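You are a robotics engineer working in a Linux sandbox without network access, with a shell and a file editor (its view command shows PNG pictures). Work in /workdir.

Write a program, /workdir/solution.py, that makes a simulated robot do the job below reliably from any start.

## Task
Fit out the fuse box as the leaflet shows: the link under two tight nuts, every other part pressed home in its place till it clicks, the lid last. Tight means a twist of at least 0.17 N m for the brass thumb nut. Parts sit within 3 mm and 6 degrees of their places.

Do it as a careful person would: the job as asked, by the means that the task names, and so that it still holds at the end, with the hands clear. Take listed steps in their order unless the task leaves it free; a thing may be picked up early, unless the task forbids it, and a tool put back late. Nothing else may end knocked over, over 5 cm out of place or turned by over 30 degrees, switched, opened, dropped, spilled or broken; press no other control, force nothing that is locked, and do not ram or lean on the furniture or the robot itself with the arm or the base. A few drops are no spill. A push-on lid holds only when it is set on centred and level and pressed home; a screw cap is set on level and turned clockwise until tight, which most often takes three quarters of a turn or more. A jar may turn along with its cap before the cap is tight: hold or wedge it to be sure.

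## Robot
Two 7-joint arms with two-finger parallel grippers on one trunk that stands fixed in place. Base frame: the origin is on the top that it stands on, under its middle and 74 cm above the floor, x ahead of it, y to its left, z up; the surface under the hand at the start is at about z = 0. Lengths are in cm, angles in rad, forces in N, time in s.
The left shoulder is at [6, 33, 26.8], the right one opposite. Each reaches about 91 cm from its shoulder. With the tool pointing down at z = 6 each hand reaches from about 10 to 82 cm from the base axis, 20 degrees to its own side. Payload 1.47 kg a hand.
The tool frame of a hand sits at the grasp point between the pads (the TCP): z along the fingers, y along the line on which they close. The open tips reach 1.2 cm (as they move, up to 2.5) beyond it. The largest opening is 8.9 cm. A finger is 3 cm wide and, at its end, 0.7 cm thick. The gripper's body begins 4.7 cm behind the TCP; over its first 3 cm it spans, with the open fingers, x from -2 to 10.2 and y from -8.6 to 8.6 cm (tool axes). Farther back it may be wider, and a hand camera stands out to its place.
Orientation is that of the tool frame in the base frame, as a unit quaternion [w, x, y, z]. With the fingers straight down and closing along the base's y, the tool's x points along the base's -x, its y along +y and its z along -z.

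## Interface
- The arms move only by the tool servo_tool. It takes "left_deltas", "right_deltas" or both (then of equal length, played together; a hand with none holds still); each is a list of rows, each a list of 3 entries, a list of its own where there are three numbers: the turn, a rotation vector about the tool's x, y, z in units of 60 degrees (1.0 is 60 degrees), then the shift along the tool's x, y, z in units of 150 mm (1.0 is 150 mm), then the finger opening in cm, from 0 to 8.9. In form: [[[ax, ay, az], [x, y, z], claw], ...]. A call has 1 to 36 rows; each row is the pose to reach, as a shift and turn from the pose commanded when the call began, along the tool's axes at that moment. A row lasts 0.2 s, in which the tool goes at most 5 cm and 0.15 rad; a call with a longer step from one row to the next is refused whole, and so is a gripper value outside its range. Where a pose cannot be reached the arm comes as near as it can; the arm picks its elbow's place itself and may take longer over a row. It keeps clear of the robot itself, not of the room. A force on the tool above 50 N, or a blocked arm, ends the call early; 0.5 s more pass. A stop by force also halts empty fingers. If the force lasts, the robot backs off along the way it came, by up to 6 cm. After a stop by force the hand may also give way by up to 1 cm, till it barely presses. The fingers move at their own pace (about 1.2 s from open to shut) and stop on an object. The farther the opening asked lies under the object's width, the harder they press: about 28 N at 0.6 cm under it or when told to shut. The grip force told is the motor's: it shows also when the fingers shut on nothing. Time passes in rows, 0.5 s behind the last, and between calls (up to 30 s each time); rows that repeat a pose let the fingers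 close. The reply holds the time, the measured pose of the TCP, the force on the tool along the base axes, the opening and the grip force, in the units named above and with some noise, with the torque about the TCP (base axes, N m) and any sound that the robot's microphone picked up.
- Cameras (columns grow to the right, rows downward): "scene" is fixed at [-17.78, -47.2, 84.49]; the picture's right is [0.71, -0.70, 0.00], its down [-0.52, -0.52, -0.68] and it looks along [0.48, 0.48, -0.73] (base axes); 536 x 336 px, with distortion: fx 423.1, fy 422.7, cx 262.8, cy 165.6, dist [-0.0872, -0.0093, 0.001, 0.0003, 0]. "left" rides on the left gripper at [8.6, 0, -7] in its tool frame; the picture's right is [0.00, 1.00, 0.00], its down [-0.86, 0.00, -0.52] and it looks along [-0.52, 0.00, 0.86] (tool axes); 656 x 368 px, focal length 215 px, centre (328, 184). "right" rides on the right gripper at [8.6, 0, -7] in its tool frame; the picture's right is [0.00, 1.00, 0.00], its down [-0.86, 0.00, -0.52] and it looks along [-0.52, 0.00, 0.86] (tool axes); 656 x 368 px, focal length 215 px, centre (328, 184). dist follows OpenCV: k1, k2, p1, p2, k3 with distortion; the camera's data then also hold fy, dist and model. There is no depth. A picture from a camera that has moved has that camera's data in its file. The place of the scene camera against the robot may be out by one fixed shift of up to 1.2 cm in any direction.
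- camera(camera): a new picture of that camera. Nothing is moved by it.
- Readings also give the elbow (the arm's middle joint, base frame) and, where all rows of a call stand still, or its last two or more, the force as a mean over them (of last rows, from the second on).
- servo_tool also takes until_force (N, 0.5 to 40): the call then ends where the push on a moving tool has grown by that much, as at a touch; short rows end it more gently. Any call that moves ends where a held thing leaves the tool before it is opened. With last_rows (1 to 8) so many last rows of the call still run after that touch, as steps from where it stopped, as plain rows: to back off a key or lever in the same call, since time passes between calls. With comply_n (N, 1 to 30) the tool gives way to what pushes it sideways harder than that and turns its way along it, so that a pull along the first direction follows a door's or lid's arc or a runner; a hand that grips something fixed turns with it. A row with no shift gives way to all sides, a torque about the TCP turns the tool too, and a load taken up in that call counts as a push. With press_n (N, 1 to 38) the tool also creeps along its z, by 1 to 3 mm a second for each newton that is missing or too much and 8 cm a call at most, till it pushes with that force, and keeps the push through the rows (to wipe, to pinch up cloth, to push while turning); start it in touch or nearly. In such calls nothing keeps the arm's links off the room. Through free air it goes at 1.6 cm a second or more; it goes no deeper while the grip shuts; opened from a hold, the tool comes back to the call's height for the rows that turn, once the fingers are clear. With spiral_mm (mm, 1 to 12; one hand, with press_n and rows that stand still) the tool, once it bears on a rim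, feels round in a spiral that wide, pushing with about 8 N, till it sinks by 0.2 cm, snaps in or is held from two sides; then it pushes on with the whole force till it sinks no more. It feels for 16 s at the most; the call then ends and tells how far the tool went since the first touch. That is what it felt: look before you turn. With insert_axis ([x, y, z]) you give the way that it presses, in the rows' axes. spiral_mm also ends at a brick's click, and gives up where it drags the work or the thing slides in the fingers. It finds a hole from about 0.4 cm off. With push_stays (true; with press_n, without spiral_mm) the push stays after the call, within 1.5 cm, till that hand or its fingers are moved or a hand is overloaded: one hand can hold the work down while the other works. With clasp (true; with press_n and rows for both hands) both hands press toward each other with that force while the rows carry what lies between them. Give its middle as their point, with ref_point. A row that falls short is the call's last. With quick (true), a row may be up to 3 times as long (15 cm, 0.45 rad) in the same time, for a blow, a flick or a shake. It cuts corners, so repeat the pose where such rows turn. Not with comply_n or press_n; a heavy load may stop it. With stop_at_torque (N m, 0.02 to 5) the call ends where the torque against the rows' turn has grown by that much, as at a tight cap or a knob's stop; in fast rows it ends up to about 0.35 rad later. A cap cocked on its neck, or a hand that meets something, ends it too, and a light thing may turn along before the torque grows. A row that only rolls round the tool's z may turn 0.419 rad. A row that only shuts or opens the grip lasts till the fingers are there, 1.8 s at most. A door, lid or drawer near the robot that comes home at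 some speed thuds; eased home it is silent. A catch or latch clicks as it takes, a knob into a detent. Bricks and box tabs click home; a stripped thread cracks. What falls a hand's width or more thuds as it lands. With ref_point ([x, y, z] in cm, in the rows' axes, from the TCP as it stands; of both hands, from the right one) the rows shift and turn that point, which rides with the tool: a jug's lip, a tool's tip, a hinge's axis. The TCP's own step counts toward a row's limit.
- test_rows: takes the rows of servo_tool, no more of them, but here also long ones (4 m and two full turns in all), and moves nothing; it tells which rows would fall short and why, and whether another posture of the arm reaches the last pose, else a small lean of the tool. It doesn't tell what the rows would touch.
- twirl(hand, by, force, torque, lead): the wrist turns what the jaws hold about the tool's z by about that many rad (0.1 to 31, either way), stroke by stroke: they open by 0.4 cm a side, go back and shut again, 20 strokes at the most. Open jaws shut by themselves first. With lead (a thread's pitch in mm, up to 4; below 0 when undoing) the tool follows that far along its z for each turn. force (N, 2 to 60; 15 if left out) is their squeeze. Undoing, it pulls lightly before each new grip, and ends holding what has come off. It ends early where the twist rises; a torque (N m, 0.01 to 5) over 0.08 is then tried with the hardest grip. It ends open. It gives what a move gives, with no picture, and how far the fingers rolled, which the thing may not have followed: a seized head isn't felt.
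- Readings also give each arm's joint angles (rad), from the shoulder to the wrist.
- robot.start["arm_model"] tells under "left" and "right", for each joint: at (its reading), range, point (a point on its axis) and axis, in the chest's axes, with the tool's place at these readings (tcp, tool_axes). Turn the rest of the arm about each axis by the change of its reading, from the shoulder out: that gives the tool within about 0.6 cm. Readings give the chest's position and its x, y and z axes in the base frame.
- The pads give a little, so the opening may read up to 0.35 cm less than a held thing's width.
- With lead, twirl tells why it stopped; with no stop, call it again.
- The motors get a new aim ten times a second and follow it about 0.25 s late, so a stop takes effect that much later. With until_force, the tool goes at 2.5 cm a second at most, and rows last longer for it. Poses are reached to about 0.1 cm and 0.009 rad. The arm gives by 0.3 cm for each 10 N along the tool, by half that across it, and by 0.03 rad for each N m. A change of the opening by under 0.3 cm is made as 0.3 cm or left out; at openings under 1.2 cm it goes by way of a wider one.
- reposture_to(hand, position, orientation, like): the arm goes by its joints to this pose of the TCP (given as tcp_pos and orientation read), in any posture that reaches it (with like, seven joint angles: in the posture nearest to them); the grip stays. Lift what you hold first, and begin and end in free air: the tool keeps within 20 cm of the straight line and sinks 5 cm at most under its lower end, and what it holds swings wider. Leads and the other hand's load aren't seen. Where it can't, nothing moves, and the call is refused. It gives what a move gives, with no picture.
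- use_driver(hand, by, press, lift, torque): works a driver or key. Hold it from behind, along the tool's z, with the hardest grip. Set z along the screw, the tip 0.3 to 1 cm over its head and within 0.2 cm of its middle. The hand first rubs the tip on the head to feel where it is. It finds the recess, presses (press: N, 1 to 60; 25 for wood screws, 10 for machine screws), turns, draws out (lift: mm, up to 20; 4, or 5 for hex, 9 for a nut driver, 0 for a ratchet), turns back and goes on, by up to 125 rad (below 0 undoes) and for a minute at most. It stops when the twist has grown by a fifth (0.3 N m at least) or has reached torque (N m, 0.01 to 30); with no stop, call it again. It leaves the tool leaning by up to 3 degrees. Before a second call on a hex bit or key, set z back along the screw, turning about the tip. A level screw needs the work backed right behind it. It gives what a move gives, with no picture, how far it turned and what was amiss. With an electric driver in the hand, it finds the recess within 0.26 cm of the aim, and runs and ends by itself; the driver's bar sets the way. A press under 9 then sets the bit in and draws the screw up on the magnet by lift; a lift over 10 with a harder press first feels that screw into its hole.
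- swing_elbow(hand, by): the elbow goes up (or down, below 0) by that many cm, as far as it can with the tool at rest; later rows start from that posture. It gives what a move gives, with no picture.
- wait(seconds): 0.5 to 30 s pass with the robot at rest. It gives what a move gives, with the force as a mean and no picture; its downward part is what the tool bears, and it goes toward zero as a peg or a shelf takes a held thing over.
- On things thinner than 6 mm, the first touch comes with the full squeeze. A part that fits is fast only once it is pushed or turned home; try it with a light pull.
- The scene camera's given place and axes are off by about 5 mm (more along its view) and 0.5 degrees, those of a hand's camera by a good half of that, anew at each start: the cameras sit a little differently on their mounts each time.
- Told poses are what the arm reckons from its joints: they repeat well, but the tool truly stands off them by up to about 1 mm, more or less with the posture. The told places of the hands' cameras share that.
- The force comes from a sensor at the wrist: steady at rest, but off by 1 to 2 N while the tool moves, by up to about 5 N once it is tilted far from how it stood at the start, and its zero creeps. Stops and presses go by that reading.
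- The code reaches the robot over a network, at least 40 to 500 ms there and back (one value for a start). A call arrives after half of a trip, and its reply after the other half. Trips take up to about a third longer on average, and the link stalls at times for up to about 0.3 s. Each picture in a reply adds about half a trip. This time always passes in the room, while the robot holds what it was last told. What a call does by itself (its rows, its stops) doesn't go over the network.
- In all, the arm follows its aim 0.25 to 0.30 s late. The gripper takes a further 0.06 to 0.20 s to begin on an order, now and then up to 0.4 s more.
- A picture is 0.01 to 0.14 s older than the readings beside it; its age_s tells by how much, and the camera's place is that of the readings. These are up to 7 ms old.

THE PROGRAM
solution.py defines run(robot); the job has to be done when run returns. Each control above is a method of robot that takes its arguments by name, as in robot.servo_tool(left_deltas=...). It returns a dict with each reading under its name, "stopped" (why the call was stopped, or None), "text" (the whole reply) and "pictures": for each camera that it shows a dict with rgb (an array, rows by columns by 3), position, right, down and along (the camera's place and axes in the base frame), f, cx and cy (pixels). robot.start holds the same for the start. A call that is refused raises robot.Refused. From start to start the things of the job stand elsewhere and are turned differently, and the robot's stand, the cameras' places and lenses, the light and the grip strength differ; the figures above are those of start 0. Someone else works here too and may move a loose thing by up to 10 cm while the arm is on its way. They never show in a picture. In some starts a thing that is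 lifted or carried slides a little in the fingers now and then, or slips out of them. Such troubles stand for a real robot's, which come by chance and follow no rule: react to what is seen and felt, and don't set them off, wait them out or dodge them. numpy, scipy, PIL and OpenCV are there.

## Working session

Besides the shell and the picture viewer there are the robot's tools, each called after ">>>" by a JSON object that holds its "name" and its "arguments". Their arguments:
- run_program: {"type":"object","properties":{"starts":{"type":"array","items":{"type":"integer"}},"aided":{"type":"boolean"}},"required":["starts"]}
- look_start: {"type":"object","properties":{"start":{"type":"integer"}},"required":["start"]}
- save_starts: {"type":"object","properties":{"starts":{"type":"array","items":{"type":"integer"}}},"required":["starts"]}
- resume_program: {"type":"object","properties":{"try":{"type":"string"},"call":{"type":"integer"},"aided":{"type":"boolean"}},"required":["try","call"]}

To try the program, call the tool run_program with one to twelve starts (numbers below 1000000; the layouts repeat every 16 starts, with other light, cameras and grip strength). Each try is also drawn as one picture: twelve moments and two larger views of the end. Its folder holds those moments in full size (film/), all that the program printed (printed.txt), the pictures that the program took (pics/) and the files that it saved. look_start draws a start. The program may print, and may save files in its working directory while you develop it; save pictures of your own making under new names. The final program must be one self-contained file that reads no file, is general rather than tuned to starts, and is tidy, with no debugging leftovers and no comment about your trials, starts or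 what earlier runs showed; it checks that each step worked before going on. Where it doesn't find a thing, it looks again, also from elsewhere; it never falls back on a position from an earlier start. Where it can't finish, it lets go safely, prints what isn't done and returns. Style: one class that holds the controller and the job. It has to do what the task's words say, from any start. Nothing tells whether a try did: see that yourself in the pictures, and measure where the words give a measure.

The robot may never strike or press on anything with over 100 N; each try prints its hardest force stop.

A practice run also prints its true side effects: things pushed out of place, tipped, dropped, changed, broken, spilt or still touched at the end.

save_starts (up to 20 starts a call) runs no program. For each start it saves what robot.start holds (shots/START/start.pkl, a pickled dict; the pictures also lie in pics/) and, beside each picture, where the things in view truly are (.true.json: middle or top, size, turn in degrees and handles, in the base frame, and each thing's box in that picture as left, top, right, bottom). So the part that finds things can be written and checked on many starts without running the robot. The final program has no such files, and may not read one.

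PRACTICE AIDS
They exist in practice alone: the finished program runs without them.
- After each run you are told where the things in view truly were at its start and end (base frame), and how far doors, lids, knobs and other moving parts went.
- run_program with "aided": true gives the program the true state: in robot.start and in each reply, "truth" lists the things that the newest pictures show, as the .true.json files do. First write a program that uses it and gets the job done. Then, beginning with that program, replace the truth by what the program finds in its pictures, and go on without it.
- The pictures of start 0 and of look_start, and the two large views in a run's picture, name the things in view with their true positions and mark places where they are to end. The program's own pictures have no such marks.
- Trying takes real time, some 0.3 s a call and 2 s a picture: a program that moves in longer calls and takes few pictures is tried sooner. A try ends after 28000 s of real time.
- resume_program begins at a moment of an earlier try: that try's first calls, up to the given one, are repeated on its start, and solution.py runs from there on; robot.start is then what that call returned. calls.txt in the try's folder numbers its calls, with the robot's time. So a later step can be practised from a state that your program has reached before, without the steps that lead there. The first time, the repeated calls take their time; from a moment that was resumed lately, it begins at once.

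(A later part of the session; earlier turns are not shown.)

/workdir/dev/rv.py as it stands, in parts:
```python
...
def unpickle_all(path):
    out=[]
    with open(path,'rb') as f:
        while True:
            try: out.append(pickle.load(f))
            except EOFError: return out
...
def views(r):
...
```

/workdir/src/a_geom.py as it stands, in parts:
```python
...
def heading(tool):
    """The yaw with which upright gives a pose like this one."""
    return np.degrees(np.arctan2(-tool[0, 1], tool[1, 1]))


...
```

```bash
cd /workdir; cat runs/021*/log.txt | grep -v "closed\|lower 6" | cut -c1-170
```

```text
[77 t200] review brown relay brown relay 0.30 0.29 [ 36.88 -38.29   1.38] [0. 1. 0.]
[77 t200] grasp brown relay right pass 1.09 3.95 [ 37.47 -39.02   2.6 ] [ 0.  0. -1.]
[88 t222] held brown relay 106.84 97.98 [0.31 0.91] [0.02 0.01 0.06] [ 0.   -0.09 -0.  ] ('err', [0.01, -0.0, 0.04], 52)
[100 t249] held brown relay 60.25 49.11 [0.25 0.94] [ 0.01 -0.03  0.08] [-0.    0.13  0.  ] ('err', [-0.08, -0.03, 0.12], 0)
[102 t254] lower 12 0.66 [-2.1  4.   9.7] None None
[103 t259] pressed -0.69 snap True
[105 t264] SETBACK the left hand didn't get to its place: None
[136 t344] review brown relay brown relay 0.27 0.26 [39.79 11.13  4.47] [-0.    0.1  -0.99]
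[138 t348] review brown relay brown relay 0.30 0.36 [39.78 10.94  4.32] [-0.01 -0.01 -1.  ]
[138 t348] grasp brown relay left set 0.37 3.95 [39.75 10.98  7.53] [ 0.01 -0.01 -1.  ]
[149 t369] held brown relay 58.86 51.40 [0.24 0.93] [-0.1  -0.    0.06] [ 0.   -0.68  0.  ] ('err', [-0.01, -0.04, 0.08], 1)
[151 t375] lower 12 0.68 [0.1 1.  0.9] None stopped in row 8 
[152 t379] pressed 0.31 None False
[157 t391] pushed 0.40 None
[158 t393] SETBACK the brown relay didn't click home
[185 t449] REFUSED reposture_to it found no way there; nothing moved right [20.04067741822796, 22.041368197476483, 22.402267047552545]
[185 t449] REFUSED reposture_to it found no way there; nothing moved right [19.97785015857789, 22.041368197476483, 25.401609097977083]
[185 t449] REFUSED reposture_to it found no way there; nothing moved right [19.894080479044465, 22.041368197476483, 29.400731831876463]
[186 t456] REFUSED reposture_to it found no way there; nothing moved right [11.987460565143767, 13.98815134439229, 22.402267047552545]
[186 t456] REFUSED reposture_to it found no way there; nothing moved right [11.987460565143767, 14.05097860404236, 25.401609097977083]
[186 t456] REFUSED reposture_to it found no way there; nothing moved right [11.987460565143767, 14.134748283575787, 29.400731831876463]
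[194 t485] review brown relay brown relay 0.33 0.29 [39.76 10.93  4.71] [ 0.02 -0.03 -1.  ]
[194 t485] grasp brown relay left set 0.37 3.95 [39.83 11.01  7.92] [-0.02 -0.03 -1.  ]
[205 t509] held brown relay 62.07 35.29 [0.25 0.94] [ 0.15 -0.02  0.03] [ 0.    2.45 -0.  ] ('err', [-0.04, -0.01, 0.06], 2)
[207 t515] lower 12 0.53 [-0.6  1.8  5.9] None None
[208 t519] pressed -0.10 snap True
[210 t523] SETBACK the left hand didn't get to its place: None
[231 t578] REFUSED reposture_to it found no way there; nothing moved right [11.987460565143767, -15.530764589146672, 16.996309031911405]
[242 t607] review brown relay brown relay 0.28 0.27 [39.72 10.97  4.39] [ 0.01  0.   -1.  ]
[244 t612] review brown relay brown relay 0.29 0.32 [39.72 10.93  4.36] [ 0.01 -0.01 -1.  ]
[244 t612] grasp brown relay left set 0.37 3.95 [39.75 10.97  7.57] [-0.01 -0.01 -1.  ]
[255 t633] held brown relay 59.65 33.52 [0.24 0.93] [-0.04 -0.03  0.39] [-0.   -1.42 -0.  ] ('err', [0.02, -0.05, 0.12], 1)
[257 t639] lower 12 0.65 [0.  1.1 0.7] None stopped in row 8 
[258 t643] pressed 0.25 None False
[263 t655] pushed 0.37 None
[264 t656] SETBACK the brown relay didn't click home
[279 t689] review brown relay brown relay 0.28 0.32 [39.86 10.97  4.69] [-0.05  0.   -1.  ]
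[279 t689] grasp brown relay left set 0.37 3.95 [39.7  10.96  7.9 ] [ 0.05  0.   -1.  ]
[290 t710] held brown relay 59.56 55.12 [0.23 0.94] [-0.07 -0.03  0.04] [ 0.    0.22 -0.  ] ('err', [0.0, -0.1, 0.04], 3)
[292 t716] lower 12 0.51 [-0.8  3.1  6.8] None None
[293 t720] pressed -0.53 snap True
[295 t725] SETBACK the left hand didn't get to its place: None
[316 t774] REFUSED reposture_to it found no way there; nothing moved right [11.987460565143767, 13.98815134439229, 22.402267047552545]
[316 t774] REFUSED reposture_to it found no way there; nothing moved right [11.987460565143767, 14.05097860404236, 25.401609097977083]
[316 t774] REFUSED reposture_to it found no way there; nothing moved right [11.987460565143767, 14.134748283575787, 29.400731831876463]
[316 t774] REFUSED reposture_to it found no way there; nothing moved right [20.04067741822796, 22.041368197476483, 22.402267047552545]
[316 t774] REFUSED reposture_to it found no way there; nothing moved right [19.97785015857789, 22.041368197476483, 25.401609097977083]
[316 t774] REFUSED reposture_to it found no way there; nothing moved right [19.894080479044465, 22.041368197476483, 29.400731831876463]
[325 t802] review brown relay brown relay 0.27 0.26 [39.73 10.94  4.43] [ 0.01 -0.02 -1.  ]
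[327 t807] review brown relay brown relay 0.28 0.29 [39.75 10.89  4.34] [ 0.   -0.03 -1.  ]
[327 t807] grasp brown relay left set 0.37 3.95 [39.75 10.99  7.56] [-0.   -0.03 -1.  ]
[338 t827] held brown relay 58.42 34.46 [0.24 0.94] [-0.16 -0.03  0.23] [-0.   -5.12  0.  ] ('err', [0.04, -0.04, 0.06], 4)
[340 t833] lower 12 0.71 [ 0.1 -0.1  0.8] None stopped in row 8 
[341 t837] pressed 0.30 None False
[346 t849] pushed 0.38 None
[347 t851] SETBACK the brown relay didn't click home
[362 t882] review brown relay brown relay 0.29 0.33 [39.79 10.93  4.72] [-0.02  0.01 -1.  ]
[362 t882] grasp brown relay left set 0.37 3.95 [39.74 10.91  7.93] [ 0.02  0.01 -1.  ]
[373 t903] held brown relay 60.56 59.44 [0.24 0.94] [ 0.   -0.01  0.02] [-0.   -1.09  0.  ] ('err', [0.02, -0.0, 0.02], 1)
[375 t909] lower 12 0.51 [-0.8  3.1  7.9] None None
[376 t913] pressed -0.46 snap True
[378 t917] SETBACK the left hand didn't get to its place: None
[409 t995] review brown relay brown relay 0.26 0.34 [39.86 10.92  4.28] [-0.05 -0.01 -1.  ]
[409 t995] grasp brown relay left set 0.37 3.95 [39.7  10.97  7.49] [ 0.05 -0.01 -1.  ]
[420 t1015] held brown relay 58.61 55.07 [0.24 0.94] [-0.05 -0.02  0.  ] [ 0.   -0.76  0.  ] ('err', [0.07, -0.03, 0.01], 2)
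[422 t1021] lower 12 0.58 [-0.2  1.6  6.5] None None
[423 t1025] pressed -0.11 snap True
[425 t1029] SETBACK the left hand didn't get to its place: None
[446 t1070] REFUSED reposture_to it found no way there; nothing moved right [20.04067741822796, 22.041368197476483, 22.402267047552545]
[446 t1070] REFUSED reposture_to it found no way there; nothing moved right [19.97785015857789, 22.041368197476483, 25.401609097977083]
[446 t1070] REFUSED reposture_to it found no way there; nothing moved right [19.894080479044465, 22.041368197476483, 29.400731831876463]
[446 t1070] REFUSED reposture_to it found no way there; nothing moved right [11.987460565143767, 13.98815134439229, 22.402267047552545]
[446 t1070] REFUSED reposture_to it found no way there; nothing moved right [11.987460565143767, 14.05097860404236, 25.401609097977083]
[446 t1070] REFUSED reposture_to it found no way there; nothing moved right [11.987460565143767, 14.134748283575787, 29.400731831876463]
[454 t1094] review brown relay brown relay 0.29 0.28 [39.78 10.93  4.42] [ 0.02 -0.   -1.  ]
[454 t1094] grasp brown relay left set 0.37 3.95 [39.77 11.    7.64] [ 0.   -0.02 -1.  ]
[465 t1116] held brown relay 59.68 57.13 [0.26 0.95] [-0.06 -0.03  0.07] [0.   1.07 0.  ] ('err', [-0.06, -0.0, 0.12], 1)
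[467 t1122] lower 12 1.03 [ 0.2 -0.5  0.4] None stopped in row 8 
[468 t1139] spiral 1.00 : [-0.06, 0.24, -0.01]
chest p None
[468 t1139] SETBACK the brown relay doesn't go into its place
[476 t1153] held brown relay 61.56 55.10 [0.24 0.94] [0.02 0.01 0.04] [-0.    0.03  0.  ] ('err', [-0.06, -0.03, 0.08], 1)
[478 t1159] lower 12 0.96 [-0.3 -0.3  0.8] None stopped in row 8 
[479 t1176] spiral 0.97 : [0.01, 0.22, 0.0]
chest posi None
[479 t1176] SETBACK the brown relay doesn't go into its place
[480 t1178] FAILED brown relay
```

```bash
cd /workdir && cat > /tmp/a.py <<'E'
from rv import *
V=views('021'); ims=[]
for v in V:
    if v.n in (100,136,149,194,205,242,255,279,290,325,338,362,373,409,420,454,465):
        t=[t for t in v.truth if t['name']=='brown relay']
        print(v.n,t and (t[0]['centre'],t[0]['yaw'],t[0]['foot_top_z']),round(heading(v.tool)))
C=unpickle_all('runs/021_start0/calls.pkl')
for n,name,k,r,aim,b in C:
    if n in (101,102,103,104,105,151,152,153): print(n,r['left_tcp_pos'],r['left_wrist_force'],r['left_gripper_width'],None if aim['left'] is None else aim['left'][:3,3],np.array(k['left_deltas'][-1][1])*15,len(k['left_deltas']),r['stopped'])
E
./py /tmp/a.py
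```

```text
100 ([39.7, 10.9, 7.4], 90.0, [5.5, 9.2]) 90
136 ([39.8, 11.0, 4.4], 90.0, [2.5, 6.2]) 180
149 ([39.7, 11.0, 7.4], 90.0, [5.5, 9.3]) 90
194 ([39.8, 11.0, 4.8], 90.0, [2.9, 6.6]) -90
205 ([39.7, 10.8, 7.4], -89.0, [5.5, 9.3]) 90
242 ([39.7, 11.0, 4.4], -90.0, [2.6, 6.3]) -180
255 ([39.7, 11.0, 7.1], -90.0, [5.2, 8.9]) 90
279 ([39.8, 11.0, 4.7], -90.0, [2.9, 6.6]) 89
290 ([39.6, 11.1, 7.4], -90.0, [5.5, 9.4]) 90
325 ([39.8, 11.0, 4.4], -90.0, [2.5, 6.2]) 179
338 ([39.7, 11.2, 7.2], -90.0, [5.2, 9.1]) 90
362 ([39.8, 11.0, 4.7], -90.0, [2.9, 6.6]) 91
373 ([39.7, 11.0, 7.4], -90.0, [5.5, 9.3]) 90
409 ([39.8, 11.0, 4.4], -90.0, [2.5, 6.2]) 90
420 ([39.7, 11.1, 7.4], -90.0, [5.5, 9.3]) 90
454 ([39.7, 11.0, 4.4], -90.0, [2.5, 6.3]) -180
465 ([39.7, 11.0, 7.4], 180.0, [5.5, 9.2]) 90
101 [39.66, 10.94, 9.44] [0.3, -0.1, -0.2] 2.81 [39.705 10.947 10.614] [-0.001  0.027  1.119] 2 None
102 [39.77, 10.93, 8.37] [-2.1, 4.0, 9.7] 2.81 [39.678 10.948  9.495] [0.004 0.    1.6  ] 8 None
103 [39.79, 10.78, 7.02] [-11.7, 7.1, 31.8] 2.81 [39.678 10.948  7.895] [0.01  0.003 2.258] 18 None
104 [39.77, 10.78, 7.01] [0.0, 0.1, 0.0] 3.48 [39.757 10.992  6.095] [0 0 0] 2 None
105 [39.69, 10.83, 10.68] [0.4, 0.0, -0.1] 3.48 [39.757 10.992  6.095] [ 0.  0. -5.] 4 None
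151 [39.81, 10.88, 8.32] [0.1, 1.0, 0.9] 2.81 [39.7   10.917  9.426] [-0.019  0.     1.6  ] 8 stopped in row 8 (left hand): the force on the tool changed by as much as was asked; the commanded pose now lies on the row's line, as far along as the tool got
152 [39.78, 10.88, 7.95] [0.0, 1.1, 0.9] 2.81 None [-0.026  0.     2.276] 18 stopped in row 14 (left hand): the force on the tool changed by as much as was asked; the commanded pose now lies on the row's line, as far along as the tool got
153 [39.78, 10.87, 7.94] [0.0, 0.1, 0.0] 3.48 None [0 0 0] 2 None
```

```bash
cd /workdir && ls && wc -l src/*.py dev/x_*.py
```

```text
__pycache__
dev
mk
pics
py
runs
shots
solution.py
src
start0
v
  362 src/a_geom.py
  109 src/b_models.py
  164 src/c_views.py
  323 src/d_fit.py
  124 src/d_grasp.py
  240 src/e_motion.py
  163 src/f_look.py
  334 src/g_work.py
   64 dev/x_dev.py
   20 dev/x_reach.py
    8 dev/x_run.py
 1911 total
```

```bash
cd /workdir && cat src/a_geom.py src/b_models.py
```

```text
"""Fit out the fuse box with two arms.

Loose parts lie on their sides. One hand picks a part up by its edges and hands it to the
other, which takes it by its top and presses it into its socket. Everything is found by fitting
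solid models to pictures of the hand cameras, which are calibrated on the box at the start.

Lengths are in cm. A pose is a 4 x 4 matrix. A part's own frame has its origin in the middle of
its top, z toward its pins and x along its socket's slots.
"""
import contextlib
import functools
import itertools
from types import SimpleNamespace

import cv2
import numpy as np
from scipy.optimize import least_squares
from scipy.spatial.transform import Rotation

HANDS = ("left", "right")
SIDE = {"left": 1.0, "right": -1.0}
OTHER = {"left": "right", "right": "left"}
X, Y, Z = np.eye(3)
WIDE = 8.9


# ---------------------------------------------------------------------------------- poses

def pose(rotation=None, position=None):
    result = np.eye(4)
    if rotation is not None:
        result[:3, :3] = rotation
    if position is not None:
        result[:3, 3] = position
    return result


def shift(x=0.0, y=0.0, z=0.0):
    return pose(position=(x, y, z))


def turn(axis, degrees):
    return pose(cv2.Rodrigues(np.asarray(axis, float) * np.radians(degrees))[0])


def nudge(change):
    """The pose made of a shift and a rotation vector."""
    return pose(cv2.Rodrigues(np.array(change[3:6], float))[0], change[:3])


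def inverse(frame):
    return pose(frame[:3, :3].T, -frame[:3, :3].T @ frame[:3, 3])


def place(frame, points):
    return np.asarray(points, float) @ frame[:3, :3].T + frame[:3, 3]


def unit(vector):
    vector = np.asarray(vector, float)
    return vector / np.maximum(np.linalg.norm(vector, axis=-1, keepdims=True), 1e-9)


def axes(z_axis, x_hint, position=None):
    """The pose with this z whose x is as near to the hint as it can be."""
    z_axis = unit(z_axis)
    y_axis = unit(np.cross(z_axis, x_hint))
    return pose(np.column_stack([np.cross(y_axis, z_axis), y_axis, z_axis]), position)


def rotation_vector(frame):
    return Rotation.from_matrix(frame[:3, :3]).as_rotvec()


def gap(first, second):
    """Distance and angle (degrees) between two poses."""
    cosine = (np.trace(first[:3, :3].T @ second[:3, :3]) - 1) / 2
    return np.linalg.norm(first[:3, 3] - second[:3, 3]), np.degrees(np.arccos(np.clip(cosine, -1, 1)))


def within(first, second, distance, degrees):
    return max(np.divide(gap(first, second), (distance, degrees))) < 1


def line(start, end, step):
    """Poses at even steps on the straight way from one pose to another, as many as one call takes at most."""
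    change = inverse(start) @ end
    change = np.r_[change[:3, 3], rotation_vector(change)]
    count = min(34, int(max(np.linalg.norm(change[:3]) / step, np.linalg.norm(change[3:]) / 0.13)) + 1)
    return [start @ nudge(change * i / count) for i in range(1, count + 1)]


DOWN = turn(Y, 180)
CAMERA = shift(8.6, 0, -7) @ axes((-0.518, 0, 0.855), Y)


def upright(position, yaw=0.0, pitch=0.0):
    """A tool pose with the fingers down; pitch swings them forward, away from the camera."""
    return shift(*position) @ turn(Z, yaw) @ turn(Y, -pitch) @ DOWN


def heading(tool):
    """The yaw with which upright gives a pose like this one."""
    return np.degrees(np.arctan2(-tool[0, 1], tool[1, 1]))


def looking_at(target, distance, yaw, slant):
    """The tool pose whose camera sees the target from that far, slanted from straight above."""
    tool = upright(target, yaw, slant - 31.2)
    return shift(*(-tool[:3, :3] @ (CAMERA[:3, 3] + distance * CAMERA[:3, 2]))) @ tool


# --------------------------------------------------------------------------------- solids

def prism(outline, z_range, material=None, smooth=False):
    """A convex solid along z over a counterclockwise outline."""
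    outline = np.asarray(outline, float)
    sides = np.roll(outline, -1, axis=0) - outline
    normals = unit(np.column_stack([sides[:, 1], -sides[:, 0], np.zeros(len(sides))]))
    offsets = np.r_[(normals[:, :2] * outline).sum(1), -z_range[0], z_range[1]]
    corners = np.vstack([np.column_stack([outline, np.full(len(outline), z)]) for z in z_range])
    return SimpleNamespace(normals=np.vstack([normals, -Z, Z]), offsets=offsets, corners=corners,
                           material=material, smooth=smooth)


def block(x_range, y_range, z_range, material=None):
    (x0, x1), (y0, y1) = sorted(x_range), sorted(y_range)
    return prism([(x0, y0), (x1, y0), (x1, y1), (x0, y1)], sorted(z_range), material)


def slab(width, depth, z_range, material=None, x=0.0, y=0.0):
    return block((x - width / 2, x + width / 2), (y - depth / 2, y + depth / 2), z_range, material)


def rod(radius, z_range, material=None, x=0.0, y=0.0, sides=16):
    angles = np.arange(sides) * 2 * np.pi / sides
    outline = np.column_stack([x + radius * np.cos(angles), y + radius * np.sin(angles)])
    return prism(outline, z_range, material, smooth=True)


def moved(solids, frame):
    result = []
    for solid in solids:
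        normals = solid.normals @ frame[:3, :3].T
        result.append(SimpleNamespace(
            normals=normals, offsets=solid.offsets + normals @ frame[:3, 3],
            corners=place(frame, solid.corners), material=solid.material, smooth=solid.smooth))
    return result


def clearance(points, solids):
    """For each point, a lower bound of its distance to the solids (below 0 inside one)."""
    result = np.full(len(points), 99.0)
    for solid in solids:
        result = np.minimum(result, (points @ solid.normals.T - solid.offsets).max(1))
    return result


def hidden(points, eye, solids):
    """Whether an opaque solid lies between the eye and each point."""
    rays = points - eye
    limit = 1 - 0.03 / np.linalg.norm(rays, axis=1)
    result = np.zeros(len(points), bool)
    for solid in (solid for solid in solids if solid.material != "clear"):
        rate = rays @ solid.normals.T
        rate[np.abs(rate) < 1e-9] = 1e-9
        cut = (solid.offsets - solid.normals @ eye) / rate
        enter = np.where(rate < 0, cut, 0).max(1)
        leave = np.where(rate > 0, cut, np.inf).min(1)
        result |= (enter < leave) & (enter < limit)
    return result


def spaced(start, end, step):
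    """The middles of equal pieces of a line, and the length of one piece."""
    length = np.linalg.norm(end - start)
    count = max(1, round(length / step))
    return start + (end - start) * ((np.arange(count) + 0.5) / count)[:, None], length / count


def face_samples(solid, step):
    """Rows of point, normal and area that cover a prism."""
    count = len(solid.corners) // 2
    low, high = solid.corners[:count], solid.corners[count:]
    rows = []
    for i in range(count):
        spots, width = spaced(low[i], low[(i + 1) % count], step)
        rises, height = spaced(np.zeros(3), high[i] - low[i], step)
        rows += [[*(p + rise), *solid.normals[i], width * height] for p in spots for rise in rises]
    least, size = low.min(0), np.ptp(low, axis=0)
    spots, width = spaced(least, least + X * size[0], step)
    across, depth = spaced(np.zeros(3), Y * size[1], step)
    for point in (p + offset for p in spots for offset in across):
        if (solid.normals[:count] @ point < solid.offsets[:count]).all():
            rows.append([*point, *-Z, width * depth])
            rows.append([*(point + high[0] - low[0]), *Z, width * depth])
    return np.array(rows)


def edge_samples(solid, step):
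    """Rows of point, direction, both faces' normals, length and sharpness along a prism's edges."""
    count = len(solid.corners) // 2
    low, high = solid.corners[:count], solid.corners[count:]
    rows = []
    for i in range(count):
        j = (i + 1) % count
        for start, end, other, sharp in ((low[i], low[j], -Z, True), (high[i], high[j], Z, True),
                                         (low[j], high[j], solid.normals[j], not solid.smooth)):
            spots, length = spaced(start, end, step)
            rows += [[*p, *unit(end - start), *solid.normals[i], *other, length, sharp] for p in spots]
    return np.array(rows)


def shape(solids, step=0.4, **properties):
    """A model of a thing: its solids, with samples of their outer faces and edges."""
    faces, edges, materials = [], [], []
    for solid in solids:
        others = [other for other in solids if other is not solid]
        rows = face_samples(solid, step)
        faces.append(rows[clearance(rows[:, :3], others) > 0.01])
        rows = edge_samples(solid, step)
        alike = [other for other in others if other.material == solid.material]
        edges.append(rows[(clearance(rows[:, :3], alike) > 0.02) & (clearance(rows[:, :3], others) > -0.005)])
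        materials += [solid.material] * len(faces[-1])
    corners = np.vstack([solid.corners for solid in solids])
    low, high = corners.min(0), corners.max(0)
    return SimpleNamespace(solids=solids, faces=np.vstack(faces), edges=np.vstack(edges), materials=materials,
                           corners=corners, middle=(low + high) / 2, size=high - low,
                           hull=block(*zip(low, high)), **properties)


# ------------------------------------------------------------------------------ the robot

def tip_reach(opening):
    """How far the fingertips reach beyond the TCP; they swing on links."""
    return np.sqrt(5.5 ** 2 - (opening / 2 - 0.9) ** 2) - 3.0


def finger_solids(opening):
    inner, tip = opening / 2, tip_reach(opening)
    pieces = ((1.5, 0.0, 0.7, 0.0, 5.2), (0.65, 0.7, 1.3, 0.9, 4.2), (1.5, 0.4, 1.9, 3.9, 6.0),
              (1.0, 1.2, 3.5, 5.0, 8.0))
    return [block((-half, half), (side * (inner + y0), side * (inner + y1)), (tip - z0, tip - z1), "black")
            for side in (-1, 1) for half, y0, y1, z0, z1 in pieces]


def hand_solids(opening):
    return finger_solids(opening) + [slab(4.0, 7.0, (-7.7, -4.7)), slab(7.0, 11.0, (-15.0, -7.7)),
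                                     slab(3.6, 3.6, (-10.2, -6.2), x=9.3)]


@functools.cache
def hand_spheres(opening):
    """Rows of centre and radius that cover a hand, finely at the fingertips."""
    inner, tip = opening / 2, tip_reach(opening)
    rows = []
    for side in (-1, 1):
        rows += [(x, side * (inner + y), tip - z, 0.0) for x in np.linspace(-1.5, 1.5, 7) for y in (0, 0.35, 0.7)
                 for z in (0, 0.45, 0.9, 1.5, 2.2, 3.0)]
        rows += [(x, side * (inner + 1.3), tip - z, 0.0) for x in (-0.65, 0, 0.65) for z in (0.9, 1.5, 2.2, 3.0)]
        rows += [(x, side * (inner + 1.1), tip - 4.6, 0.8) for x in (-0.8, 0.8)]
        rows += [(0, side * (inner + 2.6), tip - 6.1, 1.1), (0, side * (inner / 2 + 5), -6.8, 1.8),
                 (0, side * 1.5, -6.7, 2.1), (0, side * 2.0, -10.5, 3.9), (0, side * 5.0, -16.5, 2.0)]
    rows += [(9.2, 0, -8.0, 2.4), (6.5, 0, -10.8, 1.3), (-5.2, 0, -10.5, 2.4),
             (0, 0, -15, 4.3), (0, 0, -20, 4.5), (0, 0, -25, 5.0)]
    return np.array(rows)


def body_spheres(opening):
    """The spheres of a hand without its fingertips."""
    spheres = hand_spheres(round(opening, 1))
    return spheres[spheres[:, 3] > 0]


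def arm_chain(model, chest):
    """An arm's joints in the base frame."""
    low, high = np.array(model["range"]).T
    joint_axes = unit(model["axis"])
    return SimpleNamespace(
        at=np.array(model["at"]), low=low + 0.08, high=high - 0.08, axes=joint_axes,
        points=np.array(model["point"]) + chest, cross=np.cross(np.eye(3), joint_axes[:, None]),
        tool=axes(model["tool_axes"][2], model["tool_axes"][0], np.array(model["tcp"]) + chest))


def forward(chain, angles):
    """The tool's pose, and each joint's point and axis."""
    change = (angles - chain.at)[:, None, None]
    turns = np.eye(3) + np.sin(change) * chain.cross + (1 - np.cos(change)) * chain.cross @ chain.cross
    rotation, position = np.eye(3), np.zeros(3)
    points, joint_axes = np.empty((7, 3)), np.empty((7, 3))
    for i in range(7):
        points[i], joint_axes[i] = rotation @ chain.points[i] + position, rotation @ chain.axes[i]
        rotation = rotation @ turns[i]
        position = points[i] - rotation @ chain.points[i]
    return pose(rotation, position) @ chain.tool, points, joint_axes


def converge(chain, target, angles, low, high):
    """Damped least squares toward the target with the elbow kept up; the angles and what is left."""
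    for _ in range(40):
        tool, points, joint_axes = forward(chain, angles)
        error = np.r_[(target[:3, 3] - tool[:3, 3]) / 30, rotation_vector(target @ inverse(tool))]
        jacobian = np.vstack([np.cross(joint_axes, tool[:3, 3] - points).T / 30, joint_axes.T])
        free = np.ones(7)
        for _ in range(2):
            active = jacobian * free
            solver = active.T @ np.linalg.inv(active @ active.T + 3e-4 * np.eye(6))
            wish = -0.5 * angles * (np.arange(7) == 2) * free
            step = solver @ (error - active @ wish) + wish
            free = free * ~(((angles >= high) & (step > 0)) | ((angles <= low) & (step < 0)))
        angles = np.clip(angles + step * min(1.0, 0.5 / max(np.abs(step).max(), 1e-9)), low, high)
        if np.abs(step).max() < 3e-3:
            break
    return angles, np.linalg.norm(error)


def posture(chain, side, target):
    """Joint angles with the elbow up that reach the target, or None."""
    wrist = place(target, (0, 0, -22)) - chain.points[0]
    angles = np.array([-side * np.arctan2(wrist[1], wrist[0]), 0.0, 0.0, 1.9, 0.0, 1.2, 0.0])
    roll = forward(chain, angles)[0][:3, :3].T @ target[:3, 0]
    angles[6] = side * -np.arctan2(roll[1], roll[0])
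    endless = np.r_[np.zeros(6), 9.0]
    angles, _ = converge(chain, target, angles, chain.low - endless, chain.high + endless)
    angles[6] = (angles[6] + np.pi) % (2 * np.pi) - np.pi
    margin = np.r_[np.zeros(6), 0.1]
    angles, error = converge(chain, target, angles, chain.low + margin, chain.high - margin)
    return angles if error < 4e-3 else None


def strain(angles):
    """How cramped a posture is: 0 unless the arm leans far back, folds up or twists its elbow aside."""
    return np.maximum(0, [-0.8 - angles[1], angles[3] - 2.95, abs(angles[2]) - 0.3]) @ (4, 10, 2)


def arm_spheres(chain, angles):
    """Spheres over the upper arm, and spheres over the forearm and wrist."""
    _, points, _ = forward(chain, angles)
    upper = [(*(points[1] + share * (points[3] - points[1])), 7.5) for share in (0, 0.33, 0.66, 1)]
    fore = [(*(points[3] + share * (points[4] - points[3])), 7.0) for share in (0.25, 0.5, 0.75, 1)]
    return np.array(upper), np.array(fore)


def sphere_gap(first, second):
    distances = np.linalg.norm(first[:, None, :3] - second[None, :, :3], axis=2)
    return (distances - first[:, None, 3] - second[None, :, 3]).min()


def carried(frame, spheres):
    return np.column_stack([place(frame, spheres[:, :3]), spheres[:, 3]])


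def room_left(spheres, solids):
    """The least distance of the spheres from the solids."""
    return (clearance(spheres[:, :3], solids) - spheres[:, 3]).min()


ROBOT_SOLIDS = [rod(5.2, (0, 11)), slab(14.0, 5.0, (7, 12), x=-1.5), slab(14.0, 5.0, (10, 80), x=-5.0)] + [
    solid for y in (-33, 33)
    for solid in (rod(6.6, (0, 1.5), x=6, y=y), rod(5.0, (0, 18), x=6, y=y), slab(8, 6, (0, 6), x=-1, y=y))]


# ------------------------------------------------------------------- the box and its parts

FLOOR = 3.53
FUSE_SOCKETS = [(x, 8.8 - 2.4 * i) for x in (0.3, -4.5) for i in range(6)]
RELAY_SOCKETS = [(4.7, 8.0 - 4.0 * i) for i in range(5)]
STUDS = [(0.42, -7.38), (-4.58, -7.38)]
SLOTS = np.array([(x, y, FLOOR, 1.3) for x, y in FUSE_SOCKETS]
                 + [(x, y + side, FLOOR, 1.1) for x, y in RELAY_SOCKETS for side in (-0.8, 0.8)])
BOX_SOLIDS = [slab(18.0, 24.9, (0, 0.8), "plate"), slab(14.8, 21.1, (0, 2.45), "black"),
              slab(13.8, 20.0, (0, 3.5), "black"), block((-6.3, 6.5), (-4.1, 9.8), (0, 4.1), "black"),
              block((2.9, 6.5), (-9.8, 9.8), (0, 4.1), "black")] + [
    solid for x, y in STUDS for solid in (rod(0.85, (0, 4.6), "black", x, y), rod(0.3, (0, 6.15), "gold", x, y))]
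BOX_MARKINGS = ([slab(2 * half + 0.3, 0.7, (3.4, FLOOR), None, x, y) for x, y, _, half in SLOTS]
                + [slab(1.3, 7.0, (0.7, 0.82), None, x=-8.2)]
                + [rod(0.45, (0.7, 0.9), None, x, y) for x in (-8.1, 8.1) for y in (-11.5, 11.5)])
TABLE = block((-50, 150), (-150, 150), (-5, 0))
WALL = block((39.5, 60), (-150, 150), (0, 150))

# Hue (degrees), saturation and brightness against the lit table, each with its spread.
COLOURS = {
    "table": (240, 110, 0.02, 0.035, 0.85, 0.26),
    "white": (240, 110, 0.03, 0.035, 0.95, 0.32),
    "silver": (240, 110, 0.04, 0.05, 0.98, 0.42),
    "black": (240, 110, 0.08, 0.10, 0.25, 0.38),
    "grey": (218, 12, 0.11, 0.04, 0.50, 0.18),
    "clear": (227, 15, 0.055, 0.025, 0.95, 0.18),
    "cream": (48, 8, 0.12, 0.05, 0.92, 0.26),
    "plate": (24, 8, 0.28, 0.12, 0.39, 0.30),
    "gold": (45, 3, 0.50, 0.13, 0.88, 0.42),
    "copper": (21, 3, 0.45, 0.08, 0.85, 0.32),
    "brown": (20, 4, 0.45, 0.13, 0.48, 0.28),
    "purple": (266, 6, 0.49, 0.10, 0.70, 0.28),
    "red": (2, 3, 0.71, 0.12, 0.68, 0.30),
    "orange": (25, 3, 0.80, 0.11, 0.85, 0.22),
    "yellow": (48, 3, 0.82, 0.10, 0.92, 0.20),
    "green": (139, 6, 0.58, 0.11, 0.58, 0.22),
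    "blue": (221, 5, 0.70, 0.11, 0.76, 0.22),
}


def part(solids, marks, grip, depth, rolls=(0,), step=0.4):
    """A part whose first solid is its body; set in, it is held along the axis grip, that deep from its top."""
    return shape(solids, step, marks=marks, grip=grip, depth=depth, rolls=rolls, round=solids[0].smooth)


def blades(start, material):
    return [slab(0.8, 0.1, (start, start + 1.24), material, x=x) for x in (-0.8, 0.8)]


def pins(start):
    return [slab(0.64, 0.1, (start, start + 1.12), "gold", x, y) for x in (-0.65, 0.65) for y in (-0.8, 0.8)]


SHAPES = {
    **{f"{colour} fuse": part([slab(2.84, 0.86, (0, 2.14), colour)] + blades(2.14, "silver"), (colour,), Y, 0.9)
       for colour in ("red", "orange", "yellow", "green", "blue")},
    **{f"{colour} relay": part([slab(2.75, 2.75, (0, 2.55), colour)] + pins(2.55), (colour, "gold"), X, 1.1, (0, 90))
       for colour in ("brown", "white", "black", "purple")},
    "flasher": part([rod(1.4, (0, 2.45), "silver"), rod(1.42, (2.45, 2.85), "black")] + pins(2.85),
                    ("silver", "gold"), X, 1.2, (0, 45, 90, 135)),
    "puller": part([slab(1.5, 0.8, (0, 2.13), "white"), slab(2.85, 0.9, (2.13, 2.83), "white")] + blades(2.83, "white"),
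                   ("white",), Y, 1.3),
    "link": part([slab(2.1, 1.7, (0, 1.38), "red"), slab(4.0, 1.35, (1.38, 1.58), "copper")]
                 + [rod(0.96, (1.37, 1.59), "copper", x) for x in (-2.5, 2.5)]
                 + [rod(0.35, (1.35, 1.61), None, x) for x in (-2.5, 2.5)], ("copper",), Y, 1.2),
    "nut": part([rod(1.12, (0, 1.46), "gold"), rod(0.3, (-0.01, 1.47))], ("gold",), Y, 0.9, step=0.3),
    "lid": part([slab(1.44, 5.9, (0, 1.7), "grey"), slab(14.25, 20.6, (1.7, 6.6), "clear")], ("grey",), X, 1.45, step=0.6),
}
PALE = ("white relay", "flasher", "puller")


def step(kind, x, y, base):
    """A part's place: its kind, and its pose in the box's frame when its body rests at that height."""
    model = SHAPES[kind]
    length = model.size[2] if kind in ("link", "nut", "lid") else max(
        solid.corners[:, 2].max() for solid in model.solids if np.ptp(solid.corners[:, 1]) > 0.5)
    return SimpleNamespace(kind=kind, seat=shift(x, y, base + length) @ DOWN)


def row(kinds, sockets):
    return [step(kind, *socket, 3.62) for kind, socket in zip(kinds, sockets) if kind]


# The leaflet's steps in their order; each row of sockets runs from left to right.
LEAFLET_STEPS = [
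    [step("link", *np.mean(STUDS, axis=0), 4.6)],
    [step("nut", *stud, 4.9) for stud in STUDS],
    row(("brown relay", "white relay", "flasher", "black relay", "purple relay"), RELAY_SOCKETS),
    row(("red fuse", "yellow fuse", "green fuse", "blue fuse", "orange fuse", "puller"), FUSE_SOCKETS[:6]),
    row(("green fuse", "orange fuse", None, "yellow fuse", "red fuse", "blue fuse"), FUSE_SOCKETS[6:]),
    [step("lid", 0.0, 0.0, 2.45)],
]


def rack_shape(width, depth, slots, length):
    return shape([slab(width, depth, (0, 1.65), "cream")]
                 + [slab(length, 0.3, (-0.01, 1.0), None, x, y) for x, y in slots], 0.7)


# What stands about the box: each shape with its usual pose in the box's frame.
RACKS = [(rack_shape(10.0, 16.8, itertools.product((-2.5, 2.5), np.arange(-7, 7.1, 2.8)), 2.6),
          shift(-4.1, -27.0, 1.65) @ DOWN),
         (rack_shape(4.4, 23.0, [(0, 4.6 * i + side) for i in range(-2, 3) for side in (-0.8, 0.8)], 2.2),
          shift(8.9, -28.5, 1.65) @ DOWN)]
LEAFLET = (shape([slab(18.0, 42.2, (0, 0.05), "white", x=-9.5), slab(6.9, 9.6, (-0.02, 0.04), "black", -5.0, -13.4)], 1.0),
           shift(18.6, 0, 0) @ turn(Y, -59.5) @ DOWN)
LEAFLET_STAND = block((-32, 0), (-21.4, 21.4), (-0.1, 14))
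```

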